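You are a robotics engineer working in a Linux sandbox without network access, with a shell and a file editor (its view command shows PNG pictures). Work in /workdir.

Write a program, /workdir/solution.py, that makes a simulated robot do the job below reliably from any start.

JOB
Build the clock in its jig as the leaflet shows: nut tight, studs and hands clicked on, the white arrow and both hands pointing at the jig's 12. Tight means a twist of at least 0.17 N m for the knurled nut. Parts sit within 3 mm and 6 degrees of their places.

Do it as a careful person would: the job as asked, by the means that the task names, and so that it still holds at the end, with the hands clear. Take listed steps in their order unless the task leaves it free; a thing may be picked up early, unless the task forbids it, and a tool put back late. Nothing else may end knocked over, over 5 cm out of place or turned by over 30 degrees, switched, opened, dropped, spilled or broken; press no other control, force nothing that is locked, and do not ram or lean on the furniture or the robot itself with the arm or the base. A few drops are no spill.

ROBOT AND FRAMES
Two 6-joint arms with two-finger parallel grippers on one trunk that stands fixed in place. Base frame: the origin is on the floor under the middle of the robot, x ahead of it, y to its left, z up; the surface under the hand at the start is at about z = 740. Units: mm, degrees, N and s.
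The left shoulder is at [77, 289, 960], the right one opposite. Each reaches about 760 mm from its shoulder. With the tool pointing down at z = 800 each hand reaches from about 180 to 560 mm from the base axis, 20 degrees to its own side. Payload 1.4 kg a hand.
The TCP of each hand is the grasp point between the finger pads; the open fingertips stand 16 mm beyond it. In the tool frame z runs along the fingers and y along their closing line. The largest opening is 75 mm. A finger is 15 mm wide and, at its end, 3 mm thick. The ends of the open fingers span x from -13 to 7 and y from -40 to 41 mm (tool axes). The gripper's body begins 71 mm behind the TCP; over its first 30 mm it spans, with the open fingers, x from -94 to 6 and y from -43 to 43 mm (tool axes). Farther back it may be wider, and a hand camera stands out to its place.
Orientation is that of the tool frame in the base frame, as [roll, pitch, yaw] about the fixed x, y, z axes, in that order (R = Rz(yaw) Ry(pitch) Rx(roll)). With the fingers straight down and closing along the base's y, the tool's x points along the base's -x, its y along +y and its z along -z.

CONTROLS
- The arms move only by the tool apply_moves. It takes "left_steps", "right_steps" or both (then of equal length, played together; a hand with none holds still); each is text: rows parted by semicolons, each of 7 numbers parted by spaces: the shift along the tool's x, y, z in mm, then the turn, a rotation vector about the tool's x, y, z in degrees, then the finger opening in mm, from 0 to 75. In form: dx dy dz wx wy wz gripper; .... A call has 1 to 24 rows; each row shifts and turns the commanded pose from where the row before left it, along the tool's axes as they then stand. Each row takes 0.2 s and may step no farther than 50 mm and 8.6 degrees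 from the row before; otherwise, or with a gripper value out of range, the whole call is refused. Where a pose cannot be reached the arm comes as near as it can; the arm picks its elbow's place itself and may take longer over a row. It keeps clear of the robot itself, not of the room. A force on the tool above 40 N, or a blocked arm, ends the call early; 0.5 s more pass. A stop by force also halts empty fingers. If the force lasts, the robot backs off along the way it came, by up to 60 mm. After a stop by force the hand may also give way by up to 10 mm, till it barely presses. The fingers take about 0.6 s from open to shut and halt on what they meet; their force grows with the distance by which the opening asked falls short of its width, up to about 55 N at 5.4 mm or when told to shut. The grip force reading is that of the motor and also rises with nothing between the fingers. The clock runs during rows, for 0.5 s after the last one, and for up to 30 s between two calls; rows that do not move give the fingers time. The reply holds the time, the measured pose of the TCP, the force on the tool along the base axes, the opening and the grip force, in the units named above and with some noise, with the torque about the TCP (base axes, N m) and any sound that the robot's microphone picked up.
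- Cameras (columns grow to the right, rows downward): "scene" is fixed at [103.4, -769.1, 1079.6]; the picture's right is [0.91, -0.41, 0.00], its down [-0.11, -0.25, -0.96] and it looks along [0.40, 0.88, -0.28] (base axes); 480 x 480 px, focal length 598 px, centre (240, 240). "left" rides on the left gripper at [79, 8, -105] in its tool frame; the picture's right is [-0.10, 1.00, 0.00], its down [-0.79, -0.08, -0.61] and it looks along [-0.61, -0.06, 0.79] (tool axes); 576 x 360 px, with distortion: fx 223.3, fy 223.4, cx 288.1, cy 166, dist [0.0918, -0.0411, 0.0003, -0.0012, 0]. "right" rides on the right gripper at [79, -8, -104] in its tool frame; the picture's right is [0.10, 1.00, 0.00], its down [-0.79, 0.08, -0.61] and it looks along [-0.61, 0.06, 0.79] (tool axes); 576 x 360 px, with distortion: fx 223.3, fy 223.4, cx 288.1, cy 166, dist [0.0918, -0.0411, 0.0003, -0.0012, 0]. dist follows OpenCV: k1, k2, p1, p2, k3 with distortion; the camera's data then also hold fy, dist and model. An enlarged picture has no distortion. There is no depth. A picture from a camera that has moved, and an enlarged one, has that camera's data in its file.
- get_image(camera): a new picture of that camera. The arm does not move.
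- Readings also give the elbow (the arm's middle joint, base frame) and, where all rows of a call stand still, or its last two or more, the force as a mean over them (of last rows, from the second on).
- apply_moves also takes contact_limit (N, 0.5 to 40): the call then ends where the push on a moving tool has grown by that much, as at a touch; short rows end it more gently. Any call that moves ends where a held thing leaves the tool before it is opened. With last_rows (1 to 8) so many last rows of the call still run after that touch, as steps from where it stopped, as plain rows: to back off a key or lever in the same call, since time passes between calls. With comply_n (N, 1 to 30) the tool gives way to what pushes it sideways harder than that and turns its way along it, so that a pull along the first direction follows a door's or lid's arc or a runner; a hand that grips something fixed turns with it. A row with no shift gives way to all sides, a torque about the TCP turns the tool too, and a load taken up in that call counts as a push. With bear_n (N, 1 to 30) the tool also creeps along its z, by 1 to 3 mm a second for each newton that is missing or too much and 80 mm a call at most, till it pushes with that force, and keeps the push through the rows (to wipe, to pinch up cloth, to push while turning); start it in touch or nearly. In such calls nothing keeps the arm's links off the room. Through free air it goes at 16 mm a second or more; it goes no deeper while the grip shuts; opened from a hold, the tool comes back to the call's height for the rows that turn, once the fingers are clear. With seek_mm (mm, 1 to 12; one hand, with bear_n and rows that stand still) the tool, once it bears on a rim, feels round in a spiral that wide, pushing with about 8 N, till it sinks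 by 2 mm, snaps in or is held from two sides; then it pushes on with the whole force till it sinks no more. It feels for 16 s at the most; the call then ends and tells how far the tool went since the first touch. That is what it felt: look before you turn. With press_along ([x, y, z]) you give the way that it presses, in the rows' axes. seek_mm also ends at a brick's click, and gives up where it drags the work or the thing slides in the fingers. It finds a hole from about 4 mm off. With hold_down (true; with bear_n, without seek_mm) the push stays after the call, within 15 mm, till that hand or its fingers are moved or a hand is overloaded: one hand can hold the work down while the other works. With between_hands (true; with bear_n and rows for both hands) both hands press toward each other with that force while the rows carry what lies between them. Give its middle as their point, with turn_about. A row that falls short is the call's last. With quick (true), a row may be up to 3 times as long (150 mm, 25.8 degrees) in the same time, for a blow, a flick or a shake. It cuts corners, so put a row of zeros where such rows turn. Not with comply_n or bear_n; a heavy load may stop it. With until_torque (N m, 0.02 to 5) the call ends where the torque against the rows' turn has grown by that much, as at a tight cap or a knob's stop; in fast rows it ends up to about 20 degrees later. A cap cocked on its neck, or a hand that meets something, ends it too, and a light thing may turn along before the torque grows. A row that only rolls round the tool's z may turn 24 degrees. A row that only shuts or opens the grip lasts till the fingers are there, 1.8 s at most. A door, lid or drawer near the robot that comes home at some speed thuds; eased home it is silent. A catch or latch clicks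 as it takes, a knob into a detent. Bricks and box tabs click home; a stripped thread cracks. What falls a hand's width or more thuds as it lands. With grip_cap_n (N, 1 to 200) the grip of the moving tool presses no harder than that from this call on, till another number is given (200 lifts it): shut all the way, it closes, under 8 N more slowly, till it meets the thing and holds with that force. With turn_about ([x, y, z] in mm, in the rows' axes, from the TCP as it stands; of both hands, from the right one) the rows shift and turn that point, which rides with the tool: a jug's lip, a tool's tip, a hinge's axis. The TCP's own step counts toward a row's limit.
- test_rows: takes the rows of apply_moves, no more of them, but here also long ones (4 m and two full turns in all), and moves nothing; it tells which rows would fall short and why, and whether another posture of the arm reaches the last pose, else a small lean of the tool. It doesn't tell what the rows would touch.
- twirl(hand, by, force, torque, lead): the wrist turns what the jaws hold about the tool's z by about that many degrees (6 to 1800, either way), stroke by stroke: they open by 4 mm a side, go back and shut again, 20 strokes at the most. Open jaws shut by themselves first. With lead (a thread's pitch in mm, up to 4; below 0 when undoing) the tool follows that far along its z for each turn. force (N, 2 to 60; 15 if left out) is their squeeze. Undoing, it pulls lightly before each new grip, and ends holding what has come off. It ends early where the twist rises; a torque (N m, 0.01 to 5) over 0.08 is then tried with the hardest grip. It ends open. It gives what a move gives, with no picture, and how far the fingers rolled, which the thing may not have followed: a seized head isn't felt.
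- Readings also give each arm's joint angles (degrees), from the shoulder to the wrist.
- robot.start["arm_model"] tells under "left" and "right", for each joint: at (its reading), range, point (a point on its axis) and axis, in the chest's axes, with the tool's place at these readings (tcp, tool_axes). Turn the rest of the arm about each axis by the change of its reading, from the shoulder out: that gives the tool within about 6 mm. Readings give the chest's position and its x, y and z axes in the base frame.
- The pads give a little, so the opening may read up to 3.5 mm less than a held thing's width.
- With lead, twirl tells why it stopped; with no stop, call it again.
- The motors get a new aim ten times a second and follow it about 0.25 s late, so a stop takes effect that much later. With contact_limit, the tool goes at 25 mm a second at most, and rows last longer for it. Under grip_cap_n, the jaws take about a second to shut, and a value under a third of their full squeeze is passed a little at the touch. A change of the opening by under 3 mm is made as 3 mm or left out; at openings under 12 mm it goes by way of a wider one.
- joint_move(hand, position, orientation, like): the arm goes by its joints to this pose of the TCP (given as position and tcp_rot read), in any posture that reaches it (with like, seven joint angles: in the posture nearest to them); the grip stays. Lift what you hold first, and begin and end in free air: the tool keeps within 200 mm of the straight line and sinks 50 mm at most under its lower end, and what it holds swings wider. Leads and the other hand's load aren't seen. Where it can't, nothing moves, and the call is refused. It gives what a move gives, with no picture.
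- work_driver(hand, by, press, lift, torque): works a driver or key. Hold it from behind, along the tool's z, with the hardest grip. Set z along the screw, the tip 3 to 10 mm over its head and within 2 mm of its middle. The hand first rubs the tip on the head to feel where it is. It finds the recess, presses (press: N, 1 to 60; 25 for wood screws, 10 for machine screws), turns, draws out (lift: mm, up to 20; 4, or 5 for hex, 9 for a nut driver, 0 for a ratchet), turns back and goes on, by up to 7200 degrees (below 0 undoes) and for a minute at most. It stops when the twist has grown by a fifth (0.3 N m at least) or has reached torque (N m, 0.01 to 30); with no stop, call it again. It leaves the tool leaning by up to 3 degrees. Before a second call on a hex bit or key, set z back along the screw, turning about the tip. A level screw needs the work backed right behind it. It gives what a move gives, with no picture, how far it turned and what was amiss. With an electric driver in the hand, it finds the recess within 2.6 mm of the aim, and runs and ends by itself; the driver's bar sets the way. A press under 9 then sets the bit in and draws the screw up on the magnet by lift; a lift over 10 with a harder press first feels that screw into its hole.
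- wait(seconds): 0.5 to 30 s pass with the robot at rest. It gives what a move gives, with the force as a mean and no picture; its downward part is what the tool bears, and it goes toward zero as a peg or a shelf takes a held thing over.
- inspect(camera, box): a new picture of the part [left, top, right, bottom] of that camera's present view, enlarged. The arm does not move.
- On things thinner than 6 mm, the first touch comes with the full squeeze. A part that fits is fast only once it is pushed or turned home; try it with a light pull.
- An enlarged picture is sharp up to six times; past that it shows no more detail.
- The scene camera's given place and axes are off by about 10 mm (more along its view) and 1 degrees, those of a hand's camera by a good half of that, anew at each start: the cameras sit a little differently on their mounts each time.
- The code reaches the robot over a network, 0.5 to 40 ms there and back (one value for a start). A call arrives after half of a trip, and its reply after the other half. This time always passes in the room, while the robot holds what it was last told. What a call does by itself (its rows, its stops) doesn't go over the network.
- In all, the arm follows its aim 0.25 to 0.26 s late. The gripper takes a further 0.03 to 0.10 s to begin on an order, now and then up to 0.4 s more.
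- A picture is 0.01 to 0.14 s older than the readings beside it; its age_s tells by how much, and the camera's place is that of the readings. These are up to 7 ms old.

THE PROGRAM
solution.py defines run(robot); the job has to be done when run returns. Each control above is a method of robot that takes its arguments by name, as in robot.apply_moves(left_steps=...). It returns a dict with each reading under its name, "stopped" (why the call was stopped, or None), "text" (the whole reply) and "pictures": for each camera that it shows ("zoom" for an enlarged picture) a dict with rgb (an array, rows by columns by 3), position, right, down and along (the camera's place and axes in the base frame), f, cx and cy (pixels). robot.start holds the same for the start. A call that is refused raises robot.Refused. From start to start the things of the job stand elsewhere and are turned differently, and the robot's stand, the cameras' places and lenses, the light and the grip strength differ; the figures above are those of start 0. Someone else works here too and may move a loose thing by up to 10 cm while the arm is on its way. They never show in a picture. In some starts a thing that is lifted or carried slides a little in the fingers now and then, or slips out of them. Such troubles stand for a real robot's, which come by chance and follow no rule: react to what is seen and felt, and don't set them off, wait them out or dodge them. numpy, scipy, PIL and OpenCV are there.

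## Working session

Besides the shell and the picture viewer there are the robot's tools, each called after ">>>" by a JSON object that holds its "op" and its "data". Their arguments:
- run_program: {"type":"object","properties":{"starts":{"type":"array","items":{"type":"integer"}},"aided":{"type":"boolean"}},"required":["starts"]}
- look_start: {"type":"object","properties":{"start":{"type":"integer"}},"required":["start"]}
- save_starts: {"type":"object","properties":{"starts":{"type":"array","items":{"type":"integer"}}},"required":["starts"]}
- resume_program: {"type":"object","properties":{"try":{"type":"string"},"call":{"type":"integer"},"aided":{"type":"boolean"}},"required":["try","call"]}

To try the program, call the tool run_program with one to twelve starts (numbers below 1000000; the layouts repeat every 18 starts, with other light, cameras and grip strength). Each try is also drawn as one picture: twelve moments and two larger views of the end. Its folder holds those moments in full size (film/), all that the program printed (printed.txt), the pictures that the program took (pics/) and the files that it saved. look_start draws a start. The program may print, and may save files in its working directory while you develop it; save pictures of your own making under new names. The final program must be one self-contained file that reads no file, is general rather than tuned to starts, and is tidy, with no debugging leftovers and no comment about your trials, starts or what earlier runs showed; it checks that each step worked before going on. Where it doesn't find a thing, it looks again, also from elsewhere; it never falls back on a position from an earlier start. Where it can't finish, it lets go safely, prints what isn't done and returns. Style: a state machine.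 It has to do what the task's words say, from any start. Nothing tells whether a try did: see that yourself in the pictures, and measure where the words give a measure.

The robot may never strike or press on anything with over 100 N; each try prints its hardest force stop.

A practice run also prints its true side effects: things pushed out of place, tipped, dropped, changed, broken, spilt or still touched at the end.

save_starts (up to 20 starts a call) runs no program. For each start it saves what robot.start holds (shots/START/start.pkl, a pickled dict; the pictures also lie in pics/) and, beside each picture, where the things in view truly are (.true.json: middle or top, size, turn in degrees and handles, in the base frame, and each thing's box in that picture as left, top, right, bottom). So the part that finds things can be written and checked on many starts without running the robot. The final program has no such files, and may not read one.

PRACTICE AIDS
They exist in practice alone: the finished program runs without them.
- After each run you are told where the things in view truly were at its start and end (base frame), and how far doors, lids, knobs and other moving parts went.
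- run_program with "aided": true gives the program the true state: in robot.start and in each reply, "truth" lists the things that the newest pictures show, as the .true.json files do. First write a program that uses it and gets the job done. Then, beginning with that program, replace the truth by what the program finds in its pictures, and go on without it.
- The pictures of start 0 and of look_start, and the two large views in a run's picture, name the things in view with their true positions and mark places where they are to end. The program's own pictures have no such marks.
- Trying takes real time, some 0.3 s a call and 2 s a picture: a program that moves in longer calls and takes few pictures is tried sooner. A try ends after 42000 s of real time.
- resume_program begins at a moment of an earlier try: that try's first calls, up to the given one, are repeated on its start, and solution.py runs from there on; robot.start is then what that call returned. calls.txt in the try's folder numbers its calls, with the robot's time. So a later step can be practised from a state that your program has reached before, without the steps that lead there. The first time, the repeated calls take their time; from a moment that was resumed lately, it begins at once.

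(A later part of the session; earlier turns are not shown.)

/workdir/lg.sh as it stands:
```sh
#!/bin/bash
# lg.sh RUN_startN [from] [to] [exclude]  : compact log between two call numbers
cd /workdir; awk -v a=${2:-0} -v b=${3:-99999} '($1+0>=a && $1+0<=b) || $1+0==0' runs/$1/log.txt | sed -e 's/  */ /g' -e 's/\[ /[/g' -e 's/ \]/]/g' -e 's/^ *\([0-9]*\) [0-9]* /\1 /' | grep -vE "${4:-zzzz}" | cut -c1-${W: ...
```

```bash
cd /workdir && f() { echo "## $1"; ./lg.sh 051_start$1 $2 $3 "recognise|reach" | sed -e 's/; the commanded.*//' | cut -c1-120; }; f 1 494 531; f 1 664 688; f 10 704 744; f 10 868 894;  f 6 716 732; f 2 498 504; f 2 625 636
```

```text
## 1
0 == checkpoint STATE SURVEY real 0 cpu 1
495 opening 0 l [456.8 237.1 811.2] F [-0.44 -0.11 0.16] gap 20.5
497 opening 36 l [456.6 238.5 810.6] F [-0.38 -0.23 0.78] gap 35.6
501 opening 0 l [456.1 236.7 810.4] F [-0.46 0.15 -0.05] gap 20.8
503 opening 36 l [455.6 239.2 810.3] F [-0.27 -0.15 1.26] gap 35.6
507 opening 0 l [456.8 237.2 811.7] F [-0.47 -0.14 0.26] gap 20.8
508 >> apply_moves stopped in row 14 (left hand): the held thing left the tool
509 PRINT TIGHTEN: the left arm was stopped: stopped in row 14 (left hand): the held thing left the tool
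511 opening 12 l [471.8 237.3 813.1] F [-0.22 0.03 0.11] gap 11.9
516 opening 75 r [233.3 -469.2 988.4] F [-0.35 -0.2 -0.34] gap 74.9
520 see discover TRAY 0.84/0.83 [302.2 -25.4 739.5] yaw -4.6 lean 0.4
521 see discover TRAY 0.82/0.83 [302. -25.7 739.8] yaw -4.7 lean 0.2
526 see discover JIG 0.71/0.39 [458.2 238.4 737.2] yaw -1.0 lean 0.3
527 see discover JIG 0.68/0.37 [456.9 238.4 738.2] yaw -0.9 lean 0.1
530 see view_face FACE 0.75/0.92 [455.3 238.5 783.5] yaw 19.5 lean 0.2
531 see view_face FACE 0.86/0.65 [455.1 238.7 783.6] yaw -10.2 lean 0.1
531 == checkpoint STATE PARTS real 869 cpu 75
## 1
0 == checkpoint STATE SURVEY real 0 cpu 1
664 == checkpoint STATE TIGHTEN real 981 cpu 116
670 opening 0 l [455.2 238.3 810.5] F [0.98 -0.31 0.08] gap 20.8
671 >> apply_moves stopped in row 8 (left hand): the torque grew by the amount asked
673 opening 36 l [456.9 240.1 810.3] F [0.3 -0.04 0.03] gap 35.0
676 opening 0 l [456.1 238.1 812.3] F [0.24 -0.02 0.21] gap 20.5
677 >> apply_moves stopped in row 4 (left hand): the torque grew by the amount asked
679 opening 36 l [455.7 238.1 812.1] F [-0.19 -0.14 0.03] gap 35.3
682 see refit FACE 0.86/0.60 [456.4 237.4 783.7] yaw -10.0 lean 0.1
683 see misfit NUT 0.57/0.91 [456.4 237.4 790.5] yaw -9.2 lean 0.1
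683 MISFIT nut [-0.04 0. -1.24 0. -0. 0.82]
686 see view_face FACE 0.79/0.92 [455.7 239. 783.4] yaw -10.1 lean 0.2
687 see view_face FACE 0.86/0.65 [455.6 239. 783.8] yaw -10.1 lean 0.1
688 see refit JIG 0.76/0.34 [456.5 238.5 738.5] yaw -0.9 lean 0.0
688 == checkpoint STATE QUARTER_STUDS real 1026 cpu 119
688 == checkpoint STATE HOUR_STUDS real 1026 cpu 119
688 == checkpoint STATE HOUR_HAND real 1026 cpu 119
688 == checkpoint install hour hand real 1026 cpu 119
688 plan hour hand [399.8 -108.5 756.9] y-5 l0 l@[400. -108. 757.] h-95 t20 > l@[456. 239. 801.] h-91 t20 face
## 10
0 == checkpoint STATE SURVEY real 0 cpu 1
705 opening 36 l [564.7 194.5 808.1] F [1.55 -0.34 0.42] gap 35.1
709 opening 0 l [564.2 192.8 813.2] F [-4.01 0.55 0.17] gap 20.0
710 >> apply_moves stopped in row 3 (left hand): the torque grew by the amount asked
712 opening 36 l [566.4 192. 814.9] F [-3.57 0.84 -0.59] gap 35.1
716 opening 0 l [564. 192.7 813.8] F [-1.59 0.4 -0.15] gap 20.0
717 >> apply_moves stopped in row 3 (left hand): the torque grew by the amount asked
719 opening 36 l [567.2 192.9 817.2] F [-4.27 0.9 -0.67] gap 35.1
722 see refit FACE 0.24/0.63 [572.6 193.1 782.4] yaw 97.0 lean 0.3
722 PRINT TIGHTEN: the face is not where it was.
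724 opening 47 l [589.2 189.6 863.4] F [-1.16 0.51 -0.81] gap 47.0
729 opening 47 r [233.9 -475.4 989.4] F [-0.07 -0.02 0.15] gap 47.0
733 see discover TRAY 0.76/0.85 [406.5 -85.7 740.2] yaw 0.0 lean 0.1
734 see discover TRAY 0.74/0.82 [406.4 -85.8 740.2] yaw 0.0 lean 0.1
739 see discover JIG 0.78/0.42 [566.5 192.4 737.8] yaw 97.6 lean 0.5
740 see discover JIG 0.73/0.40 [565.9 192.4 738.2] yaw 97.6 lean 0.3
743 see view_face FACE 0.83/0.91 [564.6 193.9 783.3] yaw 121.4 lean 0.1
744 see view_face FACE 0.90/0.68 [564.7 193.5 783.5] yaw 91.4 lean 0.1
744 == checkpoint STATE PARTS real 1186 cpu 111
## 10
0 == checkpoint STATE SURVEY real 0 cpu 1
868 == checkpoint STATE TIGHTEN real 1291 cpu 140
876 opening 0 l [565.3 193.3 808.8] F [-0.69 0.01 -0.2] gap 20.3
877 >> apply_moves stopped in row 4 (left hand): the torque grew by the amount asked
879 opening 36 l [566.1 193.6 808.8] F [0.41 -0.07 0.26] gap 36.0
882 opening 0 l [564.8 193.2 810.2] F [-2.4 0.64 -0.16] gap 20.9
883 >> apply_moves stopped in row 5 (left hand): the torque grew by the amount asked
885 opening 36 l [568.8 194.6 811.4] F [-3.75 0.69 -0.55] gap 35.7
888 see refit FACE 0.90/0.64 [569.8 192.3 783.8] yaw 91.1 lean 0.2
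889 see misfit NUT 0.55/0.94 [569.7 192.4 790.5] yaw 91.6 lean 0.2
889 MISFIT nut [0.09 0.09 -1.26 -0.01 0.02 0.45]
892 see view_face FACE 0.82/0.93 [564.7 193.3 783.6] yaw 91.1 lean 0.1
893 see view_face FACE 0.89/0.70 [564.5 193.2 783.5] yaw 91.0 lean 0.1
894 see refit JIG 0.75/0.34 [565.1 192.8 738.4] yaw 97.7 lean 0.2
894 == checkpoint STATE QUARTER_STUDS real 1356 cpu 142
894 == checkpoint STATE HOUR_STUDS real 1356 cpu 142
894 == checkpoint STATE HOUR_HAND real 1356 cpu 142
894 == checkpoint install hour hand real 1356 cpu 142
894 plan hour hand [509.7 -162. 756.9] y-0 l0 r@[510. -162. 757.] h100 t5 > r@[369. 117. 740.] h160 t5 > l@[369. 117. 74
## 6
0 == checkpoint STATE SURVEY real 0 cpu 1
717 opening 36 l [535. 142.8 809.1] F [-0.6 0.3 0.74] gap 35.8
722 opening 0 l [534. 142.9 809.] F [-0.17 -0.05 0.09] gap 20.8
723 >> apply_moves stopped in row 19 (left hand): the torque grew by the amount asked
725 opening 36 l [534.1 143.4 808.8] F [0.18 -0.09 -0.05] gap 35.2
729 opening 0 l [535.9 144.2 807.7] F [0.44 0.2 -0.04] gap 22.4
730 >> apply_moves stopped in row 4 (left hand): the held thing left the tool
731 PRINT TIGHTEN: the left arm was stopped: stopped in row 4 (left hand): the held thing left the tool
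## 2
0 == checkpoint STATE SURVEY real 0 cpu 1
498 plan nut [424.7 106.2 740.] y-0 l0 l@[425. 106. 740.] h-30 t30 > l@[614. 182. 796.] h-11 t30 face
498 LEG nut l0 l@[425. 106. 740.] h-30 t30 > l@[614. 182. 796.] h-11 t30 face
502 see look NUT 0.73/1.00 [425.5 105.9 740.2] yaw -0.2 lean 0.1
503 >> apply_moves stops so far: 1, the hardest at 40 N | stopped in row 6 (left hand): the force on the tool passed its
504 >> joint_move stops so far: 1, the hardest at 40 N
504 PRINT Trying again: the left arm was stopped: stopped in row 6 (left hand): the force on the tool passed its limit a
## 2
0 == checkpoint STATE SURVEY real 0 cpu 1
625 >> apply_moves stops so far: 1, the hardest at 40 N
625 opening 36 l [610.3 188.7 808.2] F [0.05 -0.28 0.55] gap 35.3
626 >> apply_moves stops so far: 1, the hardest at 40 N
627 >> apply_moves stops so far: 1, the hardest at 40 N
628 >> apply_moves stops so far: 1, the hardest at 40 N
629 >> apply_moves stops so far: 1, the hardest at 40 N
629 opening 0 l [610.6 180.8 806.9] F [-1.1 0.47 0.23] gap 21.6
630 >> apply_moves stops so far: 1, the hardest at 40 N
631 >> apply_moves stops so far: 1, the hardest at 40 N
631 opening 36 l [610.8 187.4 807.] F [-1.08 0.02 0.16] gap 35.6
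632 >> apply_moves stops so far: 1, the hardest at 40 N
633 >> apply_moves stops so far: 1, the hardest at 40 N
634 >> apply_moves stops so far: 2, the hardest at 40 N | stopped in row 1 (left hand): the force on the tool passed its
635 >> joint_move stops so far: 2, the hardest at 40 N
635 PRINT TIGHTEN: the left arm was stopped: stopped in row 1 (left hand): the force on the tool passed its limit at 40 
636 >> joint_move stops so far: 2, the hardest at 40 N
```

```bash
cd /workdir && wc -l src/*.py && cat build.sh && cat exp/p1.py
```

```text
   256 src/arm.py
    51 src/calib.py
   210 src/cell.py
    74 src/dev.py
   228 src/face.py
   122 src/geo.py
   268 src/grip.py
   158 src/job.py
    54 src/kin.py
    92 src/models.py
   182 src/parts.py
   139 src/plan.py
    96 src/solid.py
   216 src/vision.py
  2146 total
#!/bin/bash
# build.sh final | build.sh exp/file.py [checkpoint]
cd /workdir
for p in $(cat src/ORDER); do cat src/$p.py; done > solution.py
if [ "$1" != final ]; then cat src/dev.py >> solution.py; echo "RESUME='${2:+/workdir/$2}'" >> solution.py; cat exp/h.py $1 >> solution.py; fi
python3 -m py_compile solution.py && (python3 -m pyflakes solution.py 2>/dev/null; wc -l solution.py)

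# ---- dev driver: logs and checkpoints
def _wrap(owner,name,before=None,after=None):
    f=getattr(owner,name) if owner else globals()[name]
    def g(*a,**k):
        if before: before(*a,**k)
        r=f(*a,**k)
        if after: after(r,*a,**k)
        return r
    if owner: setattr(owner,name,g)
    else: globals()[name]=g
def P(p): return '%s y%.0f l%.1f'%(at(p).round(1),yaw_of(p),lean_of(p))
def G(g):
    t=np.degrees(np.arcsin(np.clip(-g.pose[2,0],-1,1)))
    return '%s@%s h%.0f t%.0f %s'%(g.arm.side[0],at(g.rest.pose).round(),bearing(-g.pose[:,0]),t,g.rest.base.name if g.rest.base else '')
_print=print
def print(*a,**k):
    if k: _print(*a,**k)
    else: say('PRINT',*a)
def st(arm,tag,goal=None):
    say('  ',tag,arm.side[0],(apply(arm.pose(),TIP[0])-apply(goal,TIP[0])).round(1) if goal is not None else at(arm.pose()).round(1),'F',arm.force,'gap %.1f'%arm.gap)
_wrap(Planner,'route',after=lambda r,s,part,goals: say('plan',part.name,at(part.pose).round(1),'y%.0f l%.0f'%part.kind.stance(part.pose),' > '.join(G(g) for g in r)))
_wrap(Fitter,'transfer',before=lambda s,part,a,b: say('LEG',part.name,'l%.0f'%lean_of(part.pose),G(a),'>',G(b)))
_wrap(Arm,'reach',after=lambda r,s,pose,*a,**k: st(s,'reach',pose))
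_wrap(Grip,'placing',after=lambda r,s,*a: setattr(Dev,'goal',r))
_wrap(Arm,'lower',after=lambda r,s,z: st(s,'LOWER %.1f'%(s.pose()[2,3]-z),Dev.goal if s.load else None))
_wrap(Grip,'work_in',after=lambda r,s,g: st(s.arm,'WORKED %s %.1f'%(s.kind.name,r),g))
_wrap(Arm,'stir',after=lambda r,s,pose,*a,**k: st(s,'stir',pose))
_wrap(Arm,'set_opening',after=lambda r,s,*a,**k: st(s,'opening %.0f'%s.opening))
_wrap(Arm,'settle',after=lambda r,s,pose,force=(0,0,0),*a,**k: sys._getframe(2).f_code.co_name in('work_in','press','pick','lay','thread','nudge_face') and st(s,'settle %s %s'%(sys._getframe(2).f_code.co_name,np.round(force,1)),pose))
_wrap(Grip,'watch',after=lambda r,s,*a: say('   held vs plan',(at(s.held)-at(s.planned)).round(1),to_step(s.held@inverse(s.planned))[3:].round(1)))
_wrap(Grip,'pegged',after=lambda r,s,base,place: say('   PEGGED',r,apply(inverse(Dev.refit@place)@s.part.pose,-PEG*UP).round(1)))
_wrap(Cell,'refit',after=lambda r,*a,**k: setattr(Dev,'refit',r))
_wrap(Fitter,'misfit',after=lambda r,s,arm,part,*a: say('MISFIT',part.name,r))
_wrap(Fitter,'install',before=lambda s,kind,*a: save(Dev.job,'install '+kind.name))
_cred=Finder.credible
def _c(view,kind,m,seen):
    r=_cred(view,kind,m,seen)
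    if r or seen<.5:
        say('   recognise',kind.name,bool(r),'%.2f/%.2f/%.2f'%(m.score,m.weakest,m.seen),P(m.pose)); overlay(view,[(kind.shape,m.pose)],'rec %s %.2f %s'%(kind.name,m.score,bool(r)),'rec')
        with open('views.pkl','ab') as f: pickle.dump(('recognise',_names()[id(kind.shape)],m.pose,m.score,[pack(view)]),f)
    return r
Finder.credible=staticmethod(_c)
SKIP=open('/workdir/exp/SKIP').read().split()
for _s in list(State)[:-1]:
    def _b(job,_s=_s):
        save(job,'STATE '+_s.name)
        if _s.name==STOP: raise KeyboardInterrupt
    if _s.name in SKIP: setattr(Job,_s.name.lower(),lambda job:None)
    _wrap(Job,_s.name.lower(),before=_b)
STOP=open('/workdir/exp/STOP').read().strip()
Job.TRIES=2
def run(robot):
    spy=Spy(robot)
    if RESUME:
        Dev.job=restore(RESUME)
        for a in Dev.job.cell.arms: a.snaps=getattr(a,'snaps',0)
    else: Dev.job=Job(spy)
    try: Dev.job.run()
    except KeyboardInterrupt: say('stopped for development')
    except Exception: say(traceback.format_exc()); _print(traceback.format_exc()[-200:])
    say('END real %.0f cpu %.0f'%(time.time()-Dev.t0,time.process_time()))
```

```bash
cd /workdir && cat src/face.py src/job.py
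```

```text
# ---------------------------------------------------------------- the face

def rim_grasp(side):
    """The tool's pose against the face when it holds the rim, with the camera to this side."""
    return shift(-84, 0, FACE_TOP / 2) @ ry(90) @ rz(90 * side)


def view_face(cell, arm):
    """Looks at the face from above till its arrow shows; returns its pose as seen."""
    face = cell.face
    for turn, tilt in ((0, -10), (45, 0), (-45, 0), (80, 10), (-80, 10)):
        cell.face_toward(arm, at(face.pose), 340, turn, tilt)
        view = cell.look(arm, FACE, face.pose, 50, face)
        match = locate(view, FACE, [face.pose @ rz(yaw) for yaw in range(0, 30, 3)], 110, [10, 10, 5, 3, 3, 3])
        view = cell.look(arm, FACE, match.pose, -25, face)
        pose, contrast = view.facing(fit(view, FACE, match.pose, [5, 5, 5, 3, 3, 3]).pose, ARROW, 30)
        match = best_of([fit(view, FACE, pose, [5, 5, 5, 3, 3, 3])])
        if match.score > 0.5 and contrast > 8:
            face.move(level(match.pose, face.pose[2, 3]))
            return match.pose
    raise Trouble('the arrow of the face is not to be seen')


class FaceCarrier:
    """Carries the face by its rim in the left hand, while the right camera guides it onto the shaft."""

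    def __init__(self, cell, movement):
        self.cell, self.arm, self.movement, self.held = cell, cell.left, movement, None

    def best_hold(self, centre, side, pitches, gap, lift):
        """The best heading and pitch at which the hand can hold the face there, come, go and lift."""
        cell, arm, found = self.cell, self.arm, []
        for heading, (rank, pitch) in itertools.product(range(-140, 141, 4), enumerate(pitches)):
            frame = shift(*centre) @ rz(heading)
            on_stand = centre[2] < TABLE + STAND_TOP + 10
            pose = frame @ (shift(-84) @ ry(pitch) @ shift(84) if on_stand else ry(pitch)) @ rim_grasp(side)
            poses = np.array([pose, pose @ shift(z=-48), raised(pose, lift), raised(pose @ shift(z=-48), 70)])
            space = room(arm.solve_roughly(poses)).min()
            if space > 2 and (on_stand or heading < 25):
                found.append((min(space, 16) - 1.5 * rank - abs(heading + 40) / 40, poses))
        for merit, poses in sorted(found, key=lambda entry: -entry[0]):
            if all(cell.free(arm, pose, gap, 3, [cell.face]) for pose in poses):
                return merit, poses[0]
        return -np.inf, None

    def plan(self):
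        ways = []
        for side in BOTH:
            first, take = self.best_hold(at(self.cell.face.pose), side, (14, 11, 17, 8), 26, 130)
            second, leave = self.best_hold(apply(self.movement.pose, THREAD_TOP * UP), side, (6, 8, 4, 10, 12), 14, 80)
            ways.append((first + second, side, take, leave))
        merit, side, take, leave = max(ways, key=lambda way: way[0])
        if merit == -np.inf:
            raise Trouble('no grasp brings the face to the jig')
        self.held = inverse(rim_grasp(side)) @ rz(yaw_of(self.cell.face.pose) - bearing(take[:, 2]))
        return take, leave

    def watch(self):
        """Sees with the right camera where the face truly hangs."""
        if not 4 < self.arm.gap < 8:
            raise Lost('the face is not between the fingers')
        guess = self.arm.pose() @ self.held
        view = self.cell.right.look(at(guess), 190)
        view.cover(gripper(6), self.arm.pose(), 4)
        match = locate(view, FACE, [guess @ rz(yaw) for yaw in (0, -4, 4, -8, 8, -12, 12)], 30, [5, 5, 5, 3, 3, 3])
        match = fit(view, FACE, match.pose, [5, 5, 5, 3, 3, 3], (14, 10, 7, 5, 3, 2, 2))
        if match.score < 0.42:
            raise Trouble('the right camera does not make out the face')
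        self.held = inverse(self.arm.pose()) @ match.pose

    def take(self, pose):
        cell, arm = self.cell, self.arm
        arm.opening = 26
        cell.take_to(arm, raised(pose @ shift(z=-48), 25))
        arm.reach(pose @ shift(z=-48), tries=1)
        before = cell.face.pose
        pose = cell.refit(arm, cell.face, 14) @ inverse(before) @ pose
        arm.reach(pose @ shift(z=-40), 3, 2, 2)
        arm.glide(pose, 6)
        arm.settle(pose, swings=5)
        arm.set_opening(0, grip_cap_n=200)
        if not 4 < arm.gap < 8:
            raise Lost('the fingers missed the face')
        arm.load = cell.face

    def carry(self, pose):
        arm = self.arm
        arm.glide(raised(arm.pose(), TABLE + 170 - arm.pose()[2, 3]), 8)
        goal = arm.solve(pose)
        arm.travel(list(np.linspace(arm.aim, goal, 3 + int(np.abs(goal - arm.aim).max() / 3))))

    def thread(self, pose, shaft):
        """Lowers the face over the shaft till it sits on the thread."""
        arm = self.arm

        def over(height):
            return shift(*apply(shaft, height * UP) - at(pose @ self.held)) @ pose

        def offset():
            self.watch()
            return apply(inverse(shaft), at(arm.pose() @ self.held))

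        arm.reach(raised(pose, 45), tries=1)
        self.watch()
        for _ in range(4):
            for _ in range(4):
                arm.reach(over(PIN_TOP + 8), 1, 3, 2)
                if np.hypot(*offset()[:2]) < 1.4:
                    break
            arm.settle(over(THREAD_TOP + 2))
            if offset()[2] < PIPE_TOP + 3:
                arm.settle(over(THREAD_TOP - 6), (0, 0, -1))
                if offset()[2] > THREAD_TOP - 2:
                    arm.stir(over(THREAD_TOP - 4), 1, 2)
                return
        raise Trouble('the face does not go onto the shaft')

    def let_go(self):
        arm = self.arm
        arm.relax()
        if arm.load:
            self.cell.face.pose, arm.load = level(arm.pose() @ self.held, TABLE + STAND_TOP), None
        arm.set_opening(14)
        arm.glide(arm.pose() @ shift(z=-48), 4)
        arm.glide(raised(arm.pose(), 80))

    def transfer(self):
        cell, right, movement = self.cell, self.cell.right, self.movement
        take, leave = self.plan()
        cell.face_toward(right, apply(movement.pose, 40 * UP), 400, 30, 20)
        place = inverse(cell.jig.pose) @ movement.pose
        guess = cell.refit(right, cell.jig) @ place
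        view = cell.look(right, MOVEMENT, guess, 10, movement)
        shaft = locate(view, MOVEMENT, [guess], 3, [1, 1, 0.1, 0.05, 0.05, 2]).pose
        try:
            self.take(take)
            self.carry(raised(leave, 80))
            self.thread(leave, shaft)
        except Trouble:
            if self.arm.load and self.arm.gap > 4:
                self.carry(raised(take, 130))
                self.arm.glide(raised(take, 15), 6)
            raise
        finally:
            self.let_go()


def nudge_face(cell, turn):
    """Turns the face on its shaft by drawing the side of the shut fingers along its rim."""
    arm, centre, ways = cell.left, shift(*at(cell.face.pose)), []
    angles = np.linspace(-turn / 2, turn / 2, 4 + int(abs(turn) / 3))
    for middle, heading, tilt in itertools.product(range(0, 360, 10), (90, -90), (0, 15, 30)):
        finger = pinch((104.5, 0, -4), heading, tilt)
        space = room(arm.solve_roughly(np.array([centre @ rz(middle + a) @ finger for a in angles[[0, -1]]]))).min()
        ways.append((min(space, 25) - tilt / 2 - apart(at(centre @ rz(middle) @ finger), at(arm.foot)) / 50, middle, finger))
    for _, middle, finger in sorted(ways, key=lambda way: -way[0]):
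        frames = [centre @ rz(middle + angle) for angle in angles]
        if all(cell.free(arm, frame @ shift(5) @ finger, 0, 8, [cell.face]) for frame in frames[::2] + frames[-1:]):
            break
    else:
        raise Trouble('the fingers do not get at the rim of the face')
    pushes = [-2.6 * frame[:3, 0] for frame in frames]
    arm.set_opening(0, grip_cap_n=20)
    cell.go(arm, frames[0] @ shift(10, 0, 30) @ finger)
    arm.reach(frames[0] @ shift(6) @ finger, 2, 2, 2)
    arm.settle(frames[0] @ finger, pushes[0], 4)
    path = [arm.solve(frame @ finger) + arm.bias for frame in frames]
    swing = arm.swing(path[0]) / 2
    arm.send([joints + arm.lean(joints, push) + swing * (-1) ** i for i, (joints, push) in enumerate(zip(path, pushes))])
    arm.settle(frames[-1] @ finger, pushes[-1], 4)
    arm.settle(frames[-1] @ shift(10) @ finger, swings=2)
    arm.glide(frames[-1] @ shift(10, 0, 60) @ finger)


# ---------------------------------------------------------------- the nut

TIGHT = 0.35                # N m; twice what is asked, as the reading holds some friction


def nut_stroke(cell, nut, point):
    """The arm and the poses of the longest easy stroke, clockwise round the nut."""
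    ways = []
    for arm, tilt in itertools.product(cell.arms, range(0, 46, 5)):
        headings = bearing(point - at(arm.foot)) + np.arange(120, -121, -7.5)
        poses = np.array([pinch(point, heading, tilt) for heading in headings])
        easy = room(arm.solve_roughly(poses)) > 5
        easy[easy] = [cell.free(arm, pose, NUTS.opening, 2, [nut]) for pose in poses[easy]]
        for good, run in itertools.groupby(range(len(poses)), key=lambda i: easy[i]):
            run = list(run)
            spare = max(0, len(run) - 25) // 2
            ways += [(min(len(run), 25) - abs(tilt - 10) / 5, arm, poses[run[spare:spare + 25]])] * int(good)
    if not ways:
        raise Trouble('no hand gets at the nut')
    return max(ways, key=lambda way: way[0])[1:]


def tighten_nut(cell, nut, washer):
    """Runs the nut down stroke by stroke, till it bears on the washer and stops the wrist twice."""
    seat = inverse(cell.face.pose) @ raised(washer.pose, 2)
    nut.pose = cell.face.pose @ seat
    arm, poses = nut_stroke(cell, nut, at(nut.pose) + 4 * UP)
    middle = poses[len(poses) // 2]
    arm.opening = NUTS.opening
    cell.go(arm, raised(middle, HOVER))
    arm.reach(middle, tries=1)
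    stops, back = 0, poses[len(poses) // 2::-1]
    for _ in range(round(3600 / 7.5 / len(poses)) + 2):
        arm.send([arm.solve(pose) + arm.bias for pose in back])
        arm.reach(poses[0], 2, 2.5, 2)
        arm.set_opening(0, grip_cap_n=45)
        if abs(arm.gap - NUTS.width) > 3:
            raise Trouble('the fingers missed the nut')
        path = [arm.solve(pose) + arm.bias for pose in poses[1:]]
        try:
            arm.send([joints + arm.lean(joints, (0, 0, -2)) for joints in path], until_torque=TIGHT)
            stops, back = 0, poses[::-1]
        except Trouble as trouble:
            if 'torque' not in str(trouble):
                raise
            stops, back = stops + 1, poses[np.abs(poses - arm.pose())[:, :3, :3].sum(axis=(1, 2)).argmin()::-1]
        arm.set_opening(NUTS.opening)
        if stops >= 2:
            arm.relax()
            arm.glide(raised(arm.pose(), HOVER), 7)
            return arm
    raise Trouble('the nut does not get tight')


# ---------------------------------------------------------------- the state machine

class State(enum.Enum):
    """The steps in the leaflet's order; each value says what is undone as long as the step is."""
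    SURVEY = 'the table is not surveyed'
    PARTS = 'the parts are not found'
    MOVEMENT = 'the movement is not in its nest'
    GASKET = 'the gasket is not on the shaft'
    FACE = 'the face is not on the shaft'
    ARROW = "the arrow does not point at the jig's 12"
    WASHER = 'the washer is not on the shaft'
    NUT = 'the nut is not on the thread'
    TIGHTEN = 'the nut is not tight'
    QUARTER_STUDS = 'not all quarter studs are clicked on'
    HOUR_STUDS = 'not all hour studs are clicked on'
    HOUR_HAND = 'the hour hand is not clicked on'
    MINUTE_HAND = 'the minute hand is not clicked on'
    CHECK = 'the finished clock has not passed its check'
    DONE = None


class Job:
    """Runs each state till it has seen that its step worked; after trouble it recovers and tries again."""

    TRIES = 5

    def __init__(self, robot):
        self.robot, self.cell = robot, Cell(robot)
        self.fitter = Fitter(self.cell)
        self.state, self.seated = State.SURVEY, {}

    def run(self):
        order, failures = list(State), collections.Counter()
        while self.state is not State.DONE and failures[self.state] < self.TRIES:
            try:
                if failures[self.state]:
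                    self.recover()
                getattr(self, self.state.name.lower())()
                self.state = order[order.index(self.state) + 1]
            except (Trouble, self.robot.Refused) as trouble:
                print(f'{self.state.name}: {trouble}.')
                failures[self.state] += 1
        self.withdraw()
        undone = [state.value for state in order[order.index(self.state):-1]]
        print(f"Not done: {'; '.join(undone)}." if undone else 'The clock is built.')

    def withdraw(self):
        """Lets go of whatever the hands hold and takes them clear of the work."""
        for arm in sorted(self.cell.arms, key=lambda arm: arm.pose()[2, 3]):
            try:
                arm.anchor()
                arm.load = None
                arm.set_opening(arm.gap + 12)
                arm.glide(raised(arm.pose(), HOVER))
                self.cell.park(arm)
            except (Trouble, self.robot.Refused) as trouble:
                print(f'While withdrawing: {trouble}.')

    def recover(self):
        """Clears the hands and finds everything anew."""
        cell = self.cell
        self.withdraw()
        if self.state is not State.SURVEY:
            for arm, thing in ((cell.right, cell.tray), (cell.left, cell.jig)):
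                thing.move(level(discover(cell, arm, thing.name, at(thing.pose), thing)[1].pose, TABLE))
            view_face(cell, cell.left)
            cell.things = [thing for thing in cell.things if not isinstance(thing, Part) or thing.seated]
            self.parts()

    def mount(self, kind, base, height):
        if kind not in self.seated:
            place = rz(yaw_of(self.cell.jig.pose) - yaw_of(base.pose)) @ shift(z=height)
            self.seated[kind] = self.fitter.install(kind, base, [place])

    def mount_studs(self, kind, hours):
        face = self.cell.face
        while empty := [hour for hour in hours if hour not in self.seated]:
            part = self.fitter.install(kind, face, [FACE_HOLES[hour] for hour in empty])
            self.seated[min(empty, key=lambda hour: apart(at(face.pose @ FACE_HOLES[hour]), at(part.pose)))] = part

    def face_in_jig(self):
        """The step from the face's place in the jig to where it is seen."""
        cell = self.cell
        face = view_face(cell, cell.left)
        jig = cell.refit(cell.left, cell.jig, 20, range(-12, 13, 3))
        cell.face.move(level(face, cell.face.pose[2, 3]))
        return to_step(inverse(raised(jig, POST_TOP)) @ face)

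    def survey(self):
        survey(self.cell)

    def parts(self):
        finder = self.fitter.finder
        finder.search(KINDS, apply(self.cell.tray.pose, [160, -180, 0]),
                      lambda: all(len(finder.parts(kind)) >= kind.count for kind in KINDS), 8)

    def movement(self):
        self.mount(MOVEMENTS, self.cell.jig, PLATE_TOP)

    def gasket(self):
        self.mount(GASKETS, self.seated[MOVEMENTS], CASE_TOP)

    def face(self):
        cell = self.cell
        if apart(at(view_face(cell, cell.left)), at(cell.jig.pose)) > 8:
            FaceCarrier(cell, self.seated[MOVEMENTS]).transfer()
        step = self.face_in_jig()
        if np.abs(step[:3]).max() > 7 or lean_of(from_step(step)) > 2:
            raise Trouble('the face does not lie on the posts')
        cell.face.pose = level(cell.face.pose, TABLE + POST_TOP)
        cell.jig.mounted.append(cell.face)

    def arrow(self):
        for _ in range(14):
            off = yaw_of(from_step(self.face_in_jig()))
            if abs(off) < 1.2:
                return
            nudge_face(self.cell, np.clip(-off, -60, 60))
        raise Trouble('the face does not turn to the 12')

    def washer(self):
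        self.mount(WASHERS, self.cell.face, FACE_TOP)

    def nut(self):
        self.mount(NUTS, self.cell.face, FACE_TOP + 8)

    def tighten(self):
        nut = self.seated[NUTS]
        arm = tighten_nut(self.cell, nut, self.seated[WASHERS])
        if not NUTS.is_home(self.fitter.misfit(arm, nut, self.cell.face, shift(z=FACE_TOP + 2))):
            raise Trouble('the nut does not bear on the washer')
        self.face_in_jig()

    def quarter_studs(self):
        self.mount_studs(QUARTER_STUDS, range(0, 12, 3))

    def hour_studs(self):
        self.mount_studs(HOUR_STUDS, [hour for hour in range(12) if hour % 3])

    def hour_hand(self):
        self.mount(HOUR_HANDS, self.cell.face, 19)

    def minute_hand(self):
        self.mount(MINUTE_HANDS, self.cell.face, 28)

    def check(self):
        cell = self.cell
        if abs(self.face_in_jig()[5]) > 5:
            raise Trouble(State.ARROW.value)
        for part in cell.face.mounted:
            step = self.fitter.misfit(cell.left, part, cell.face, inverse(cell.face.pose) @ part.pose)
            print(part.name, step)


def run(robot):
    Job(robot).run()
```

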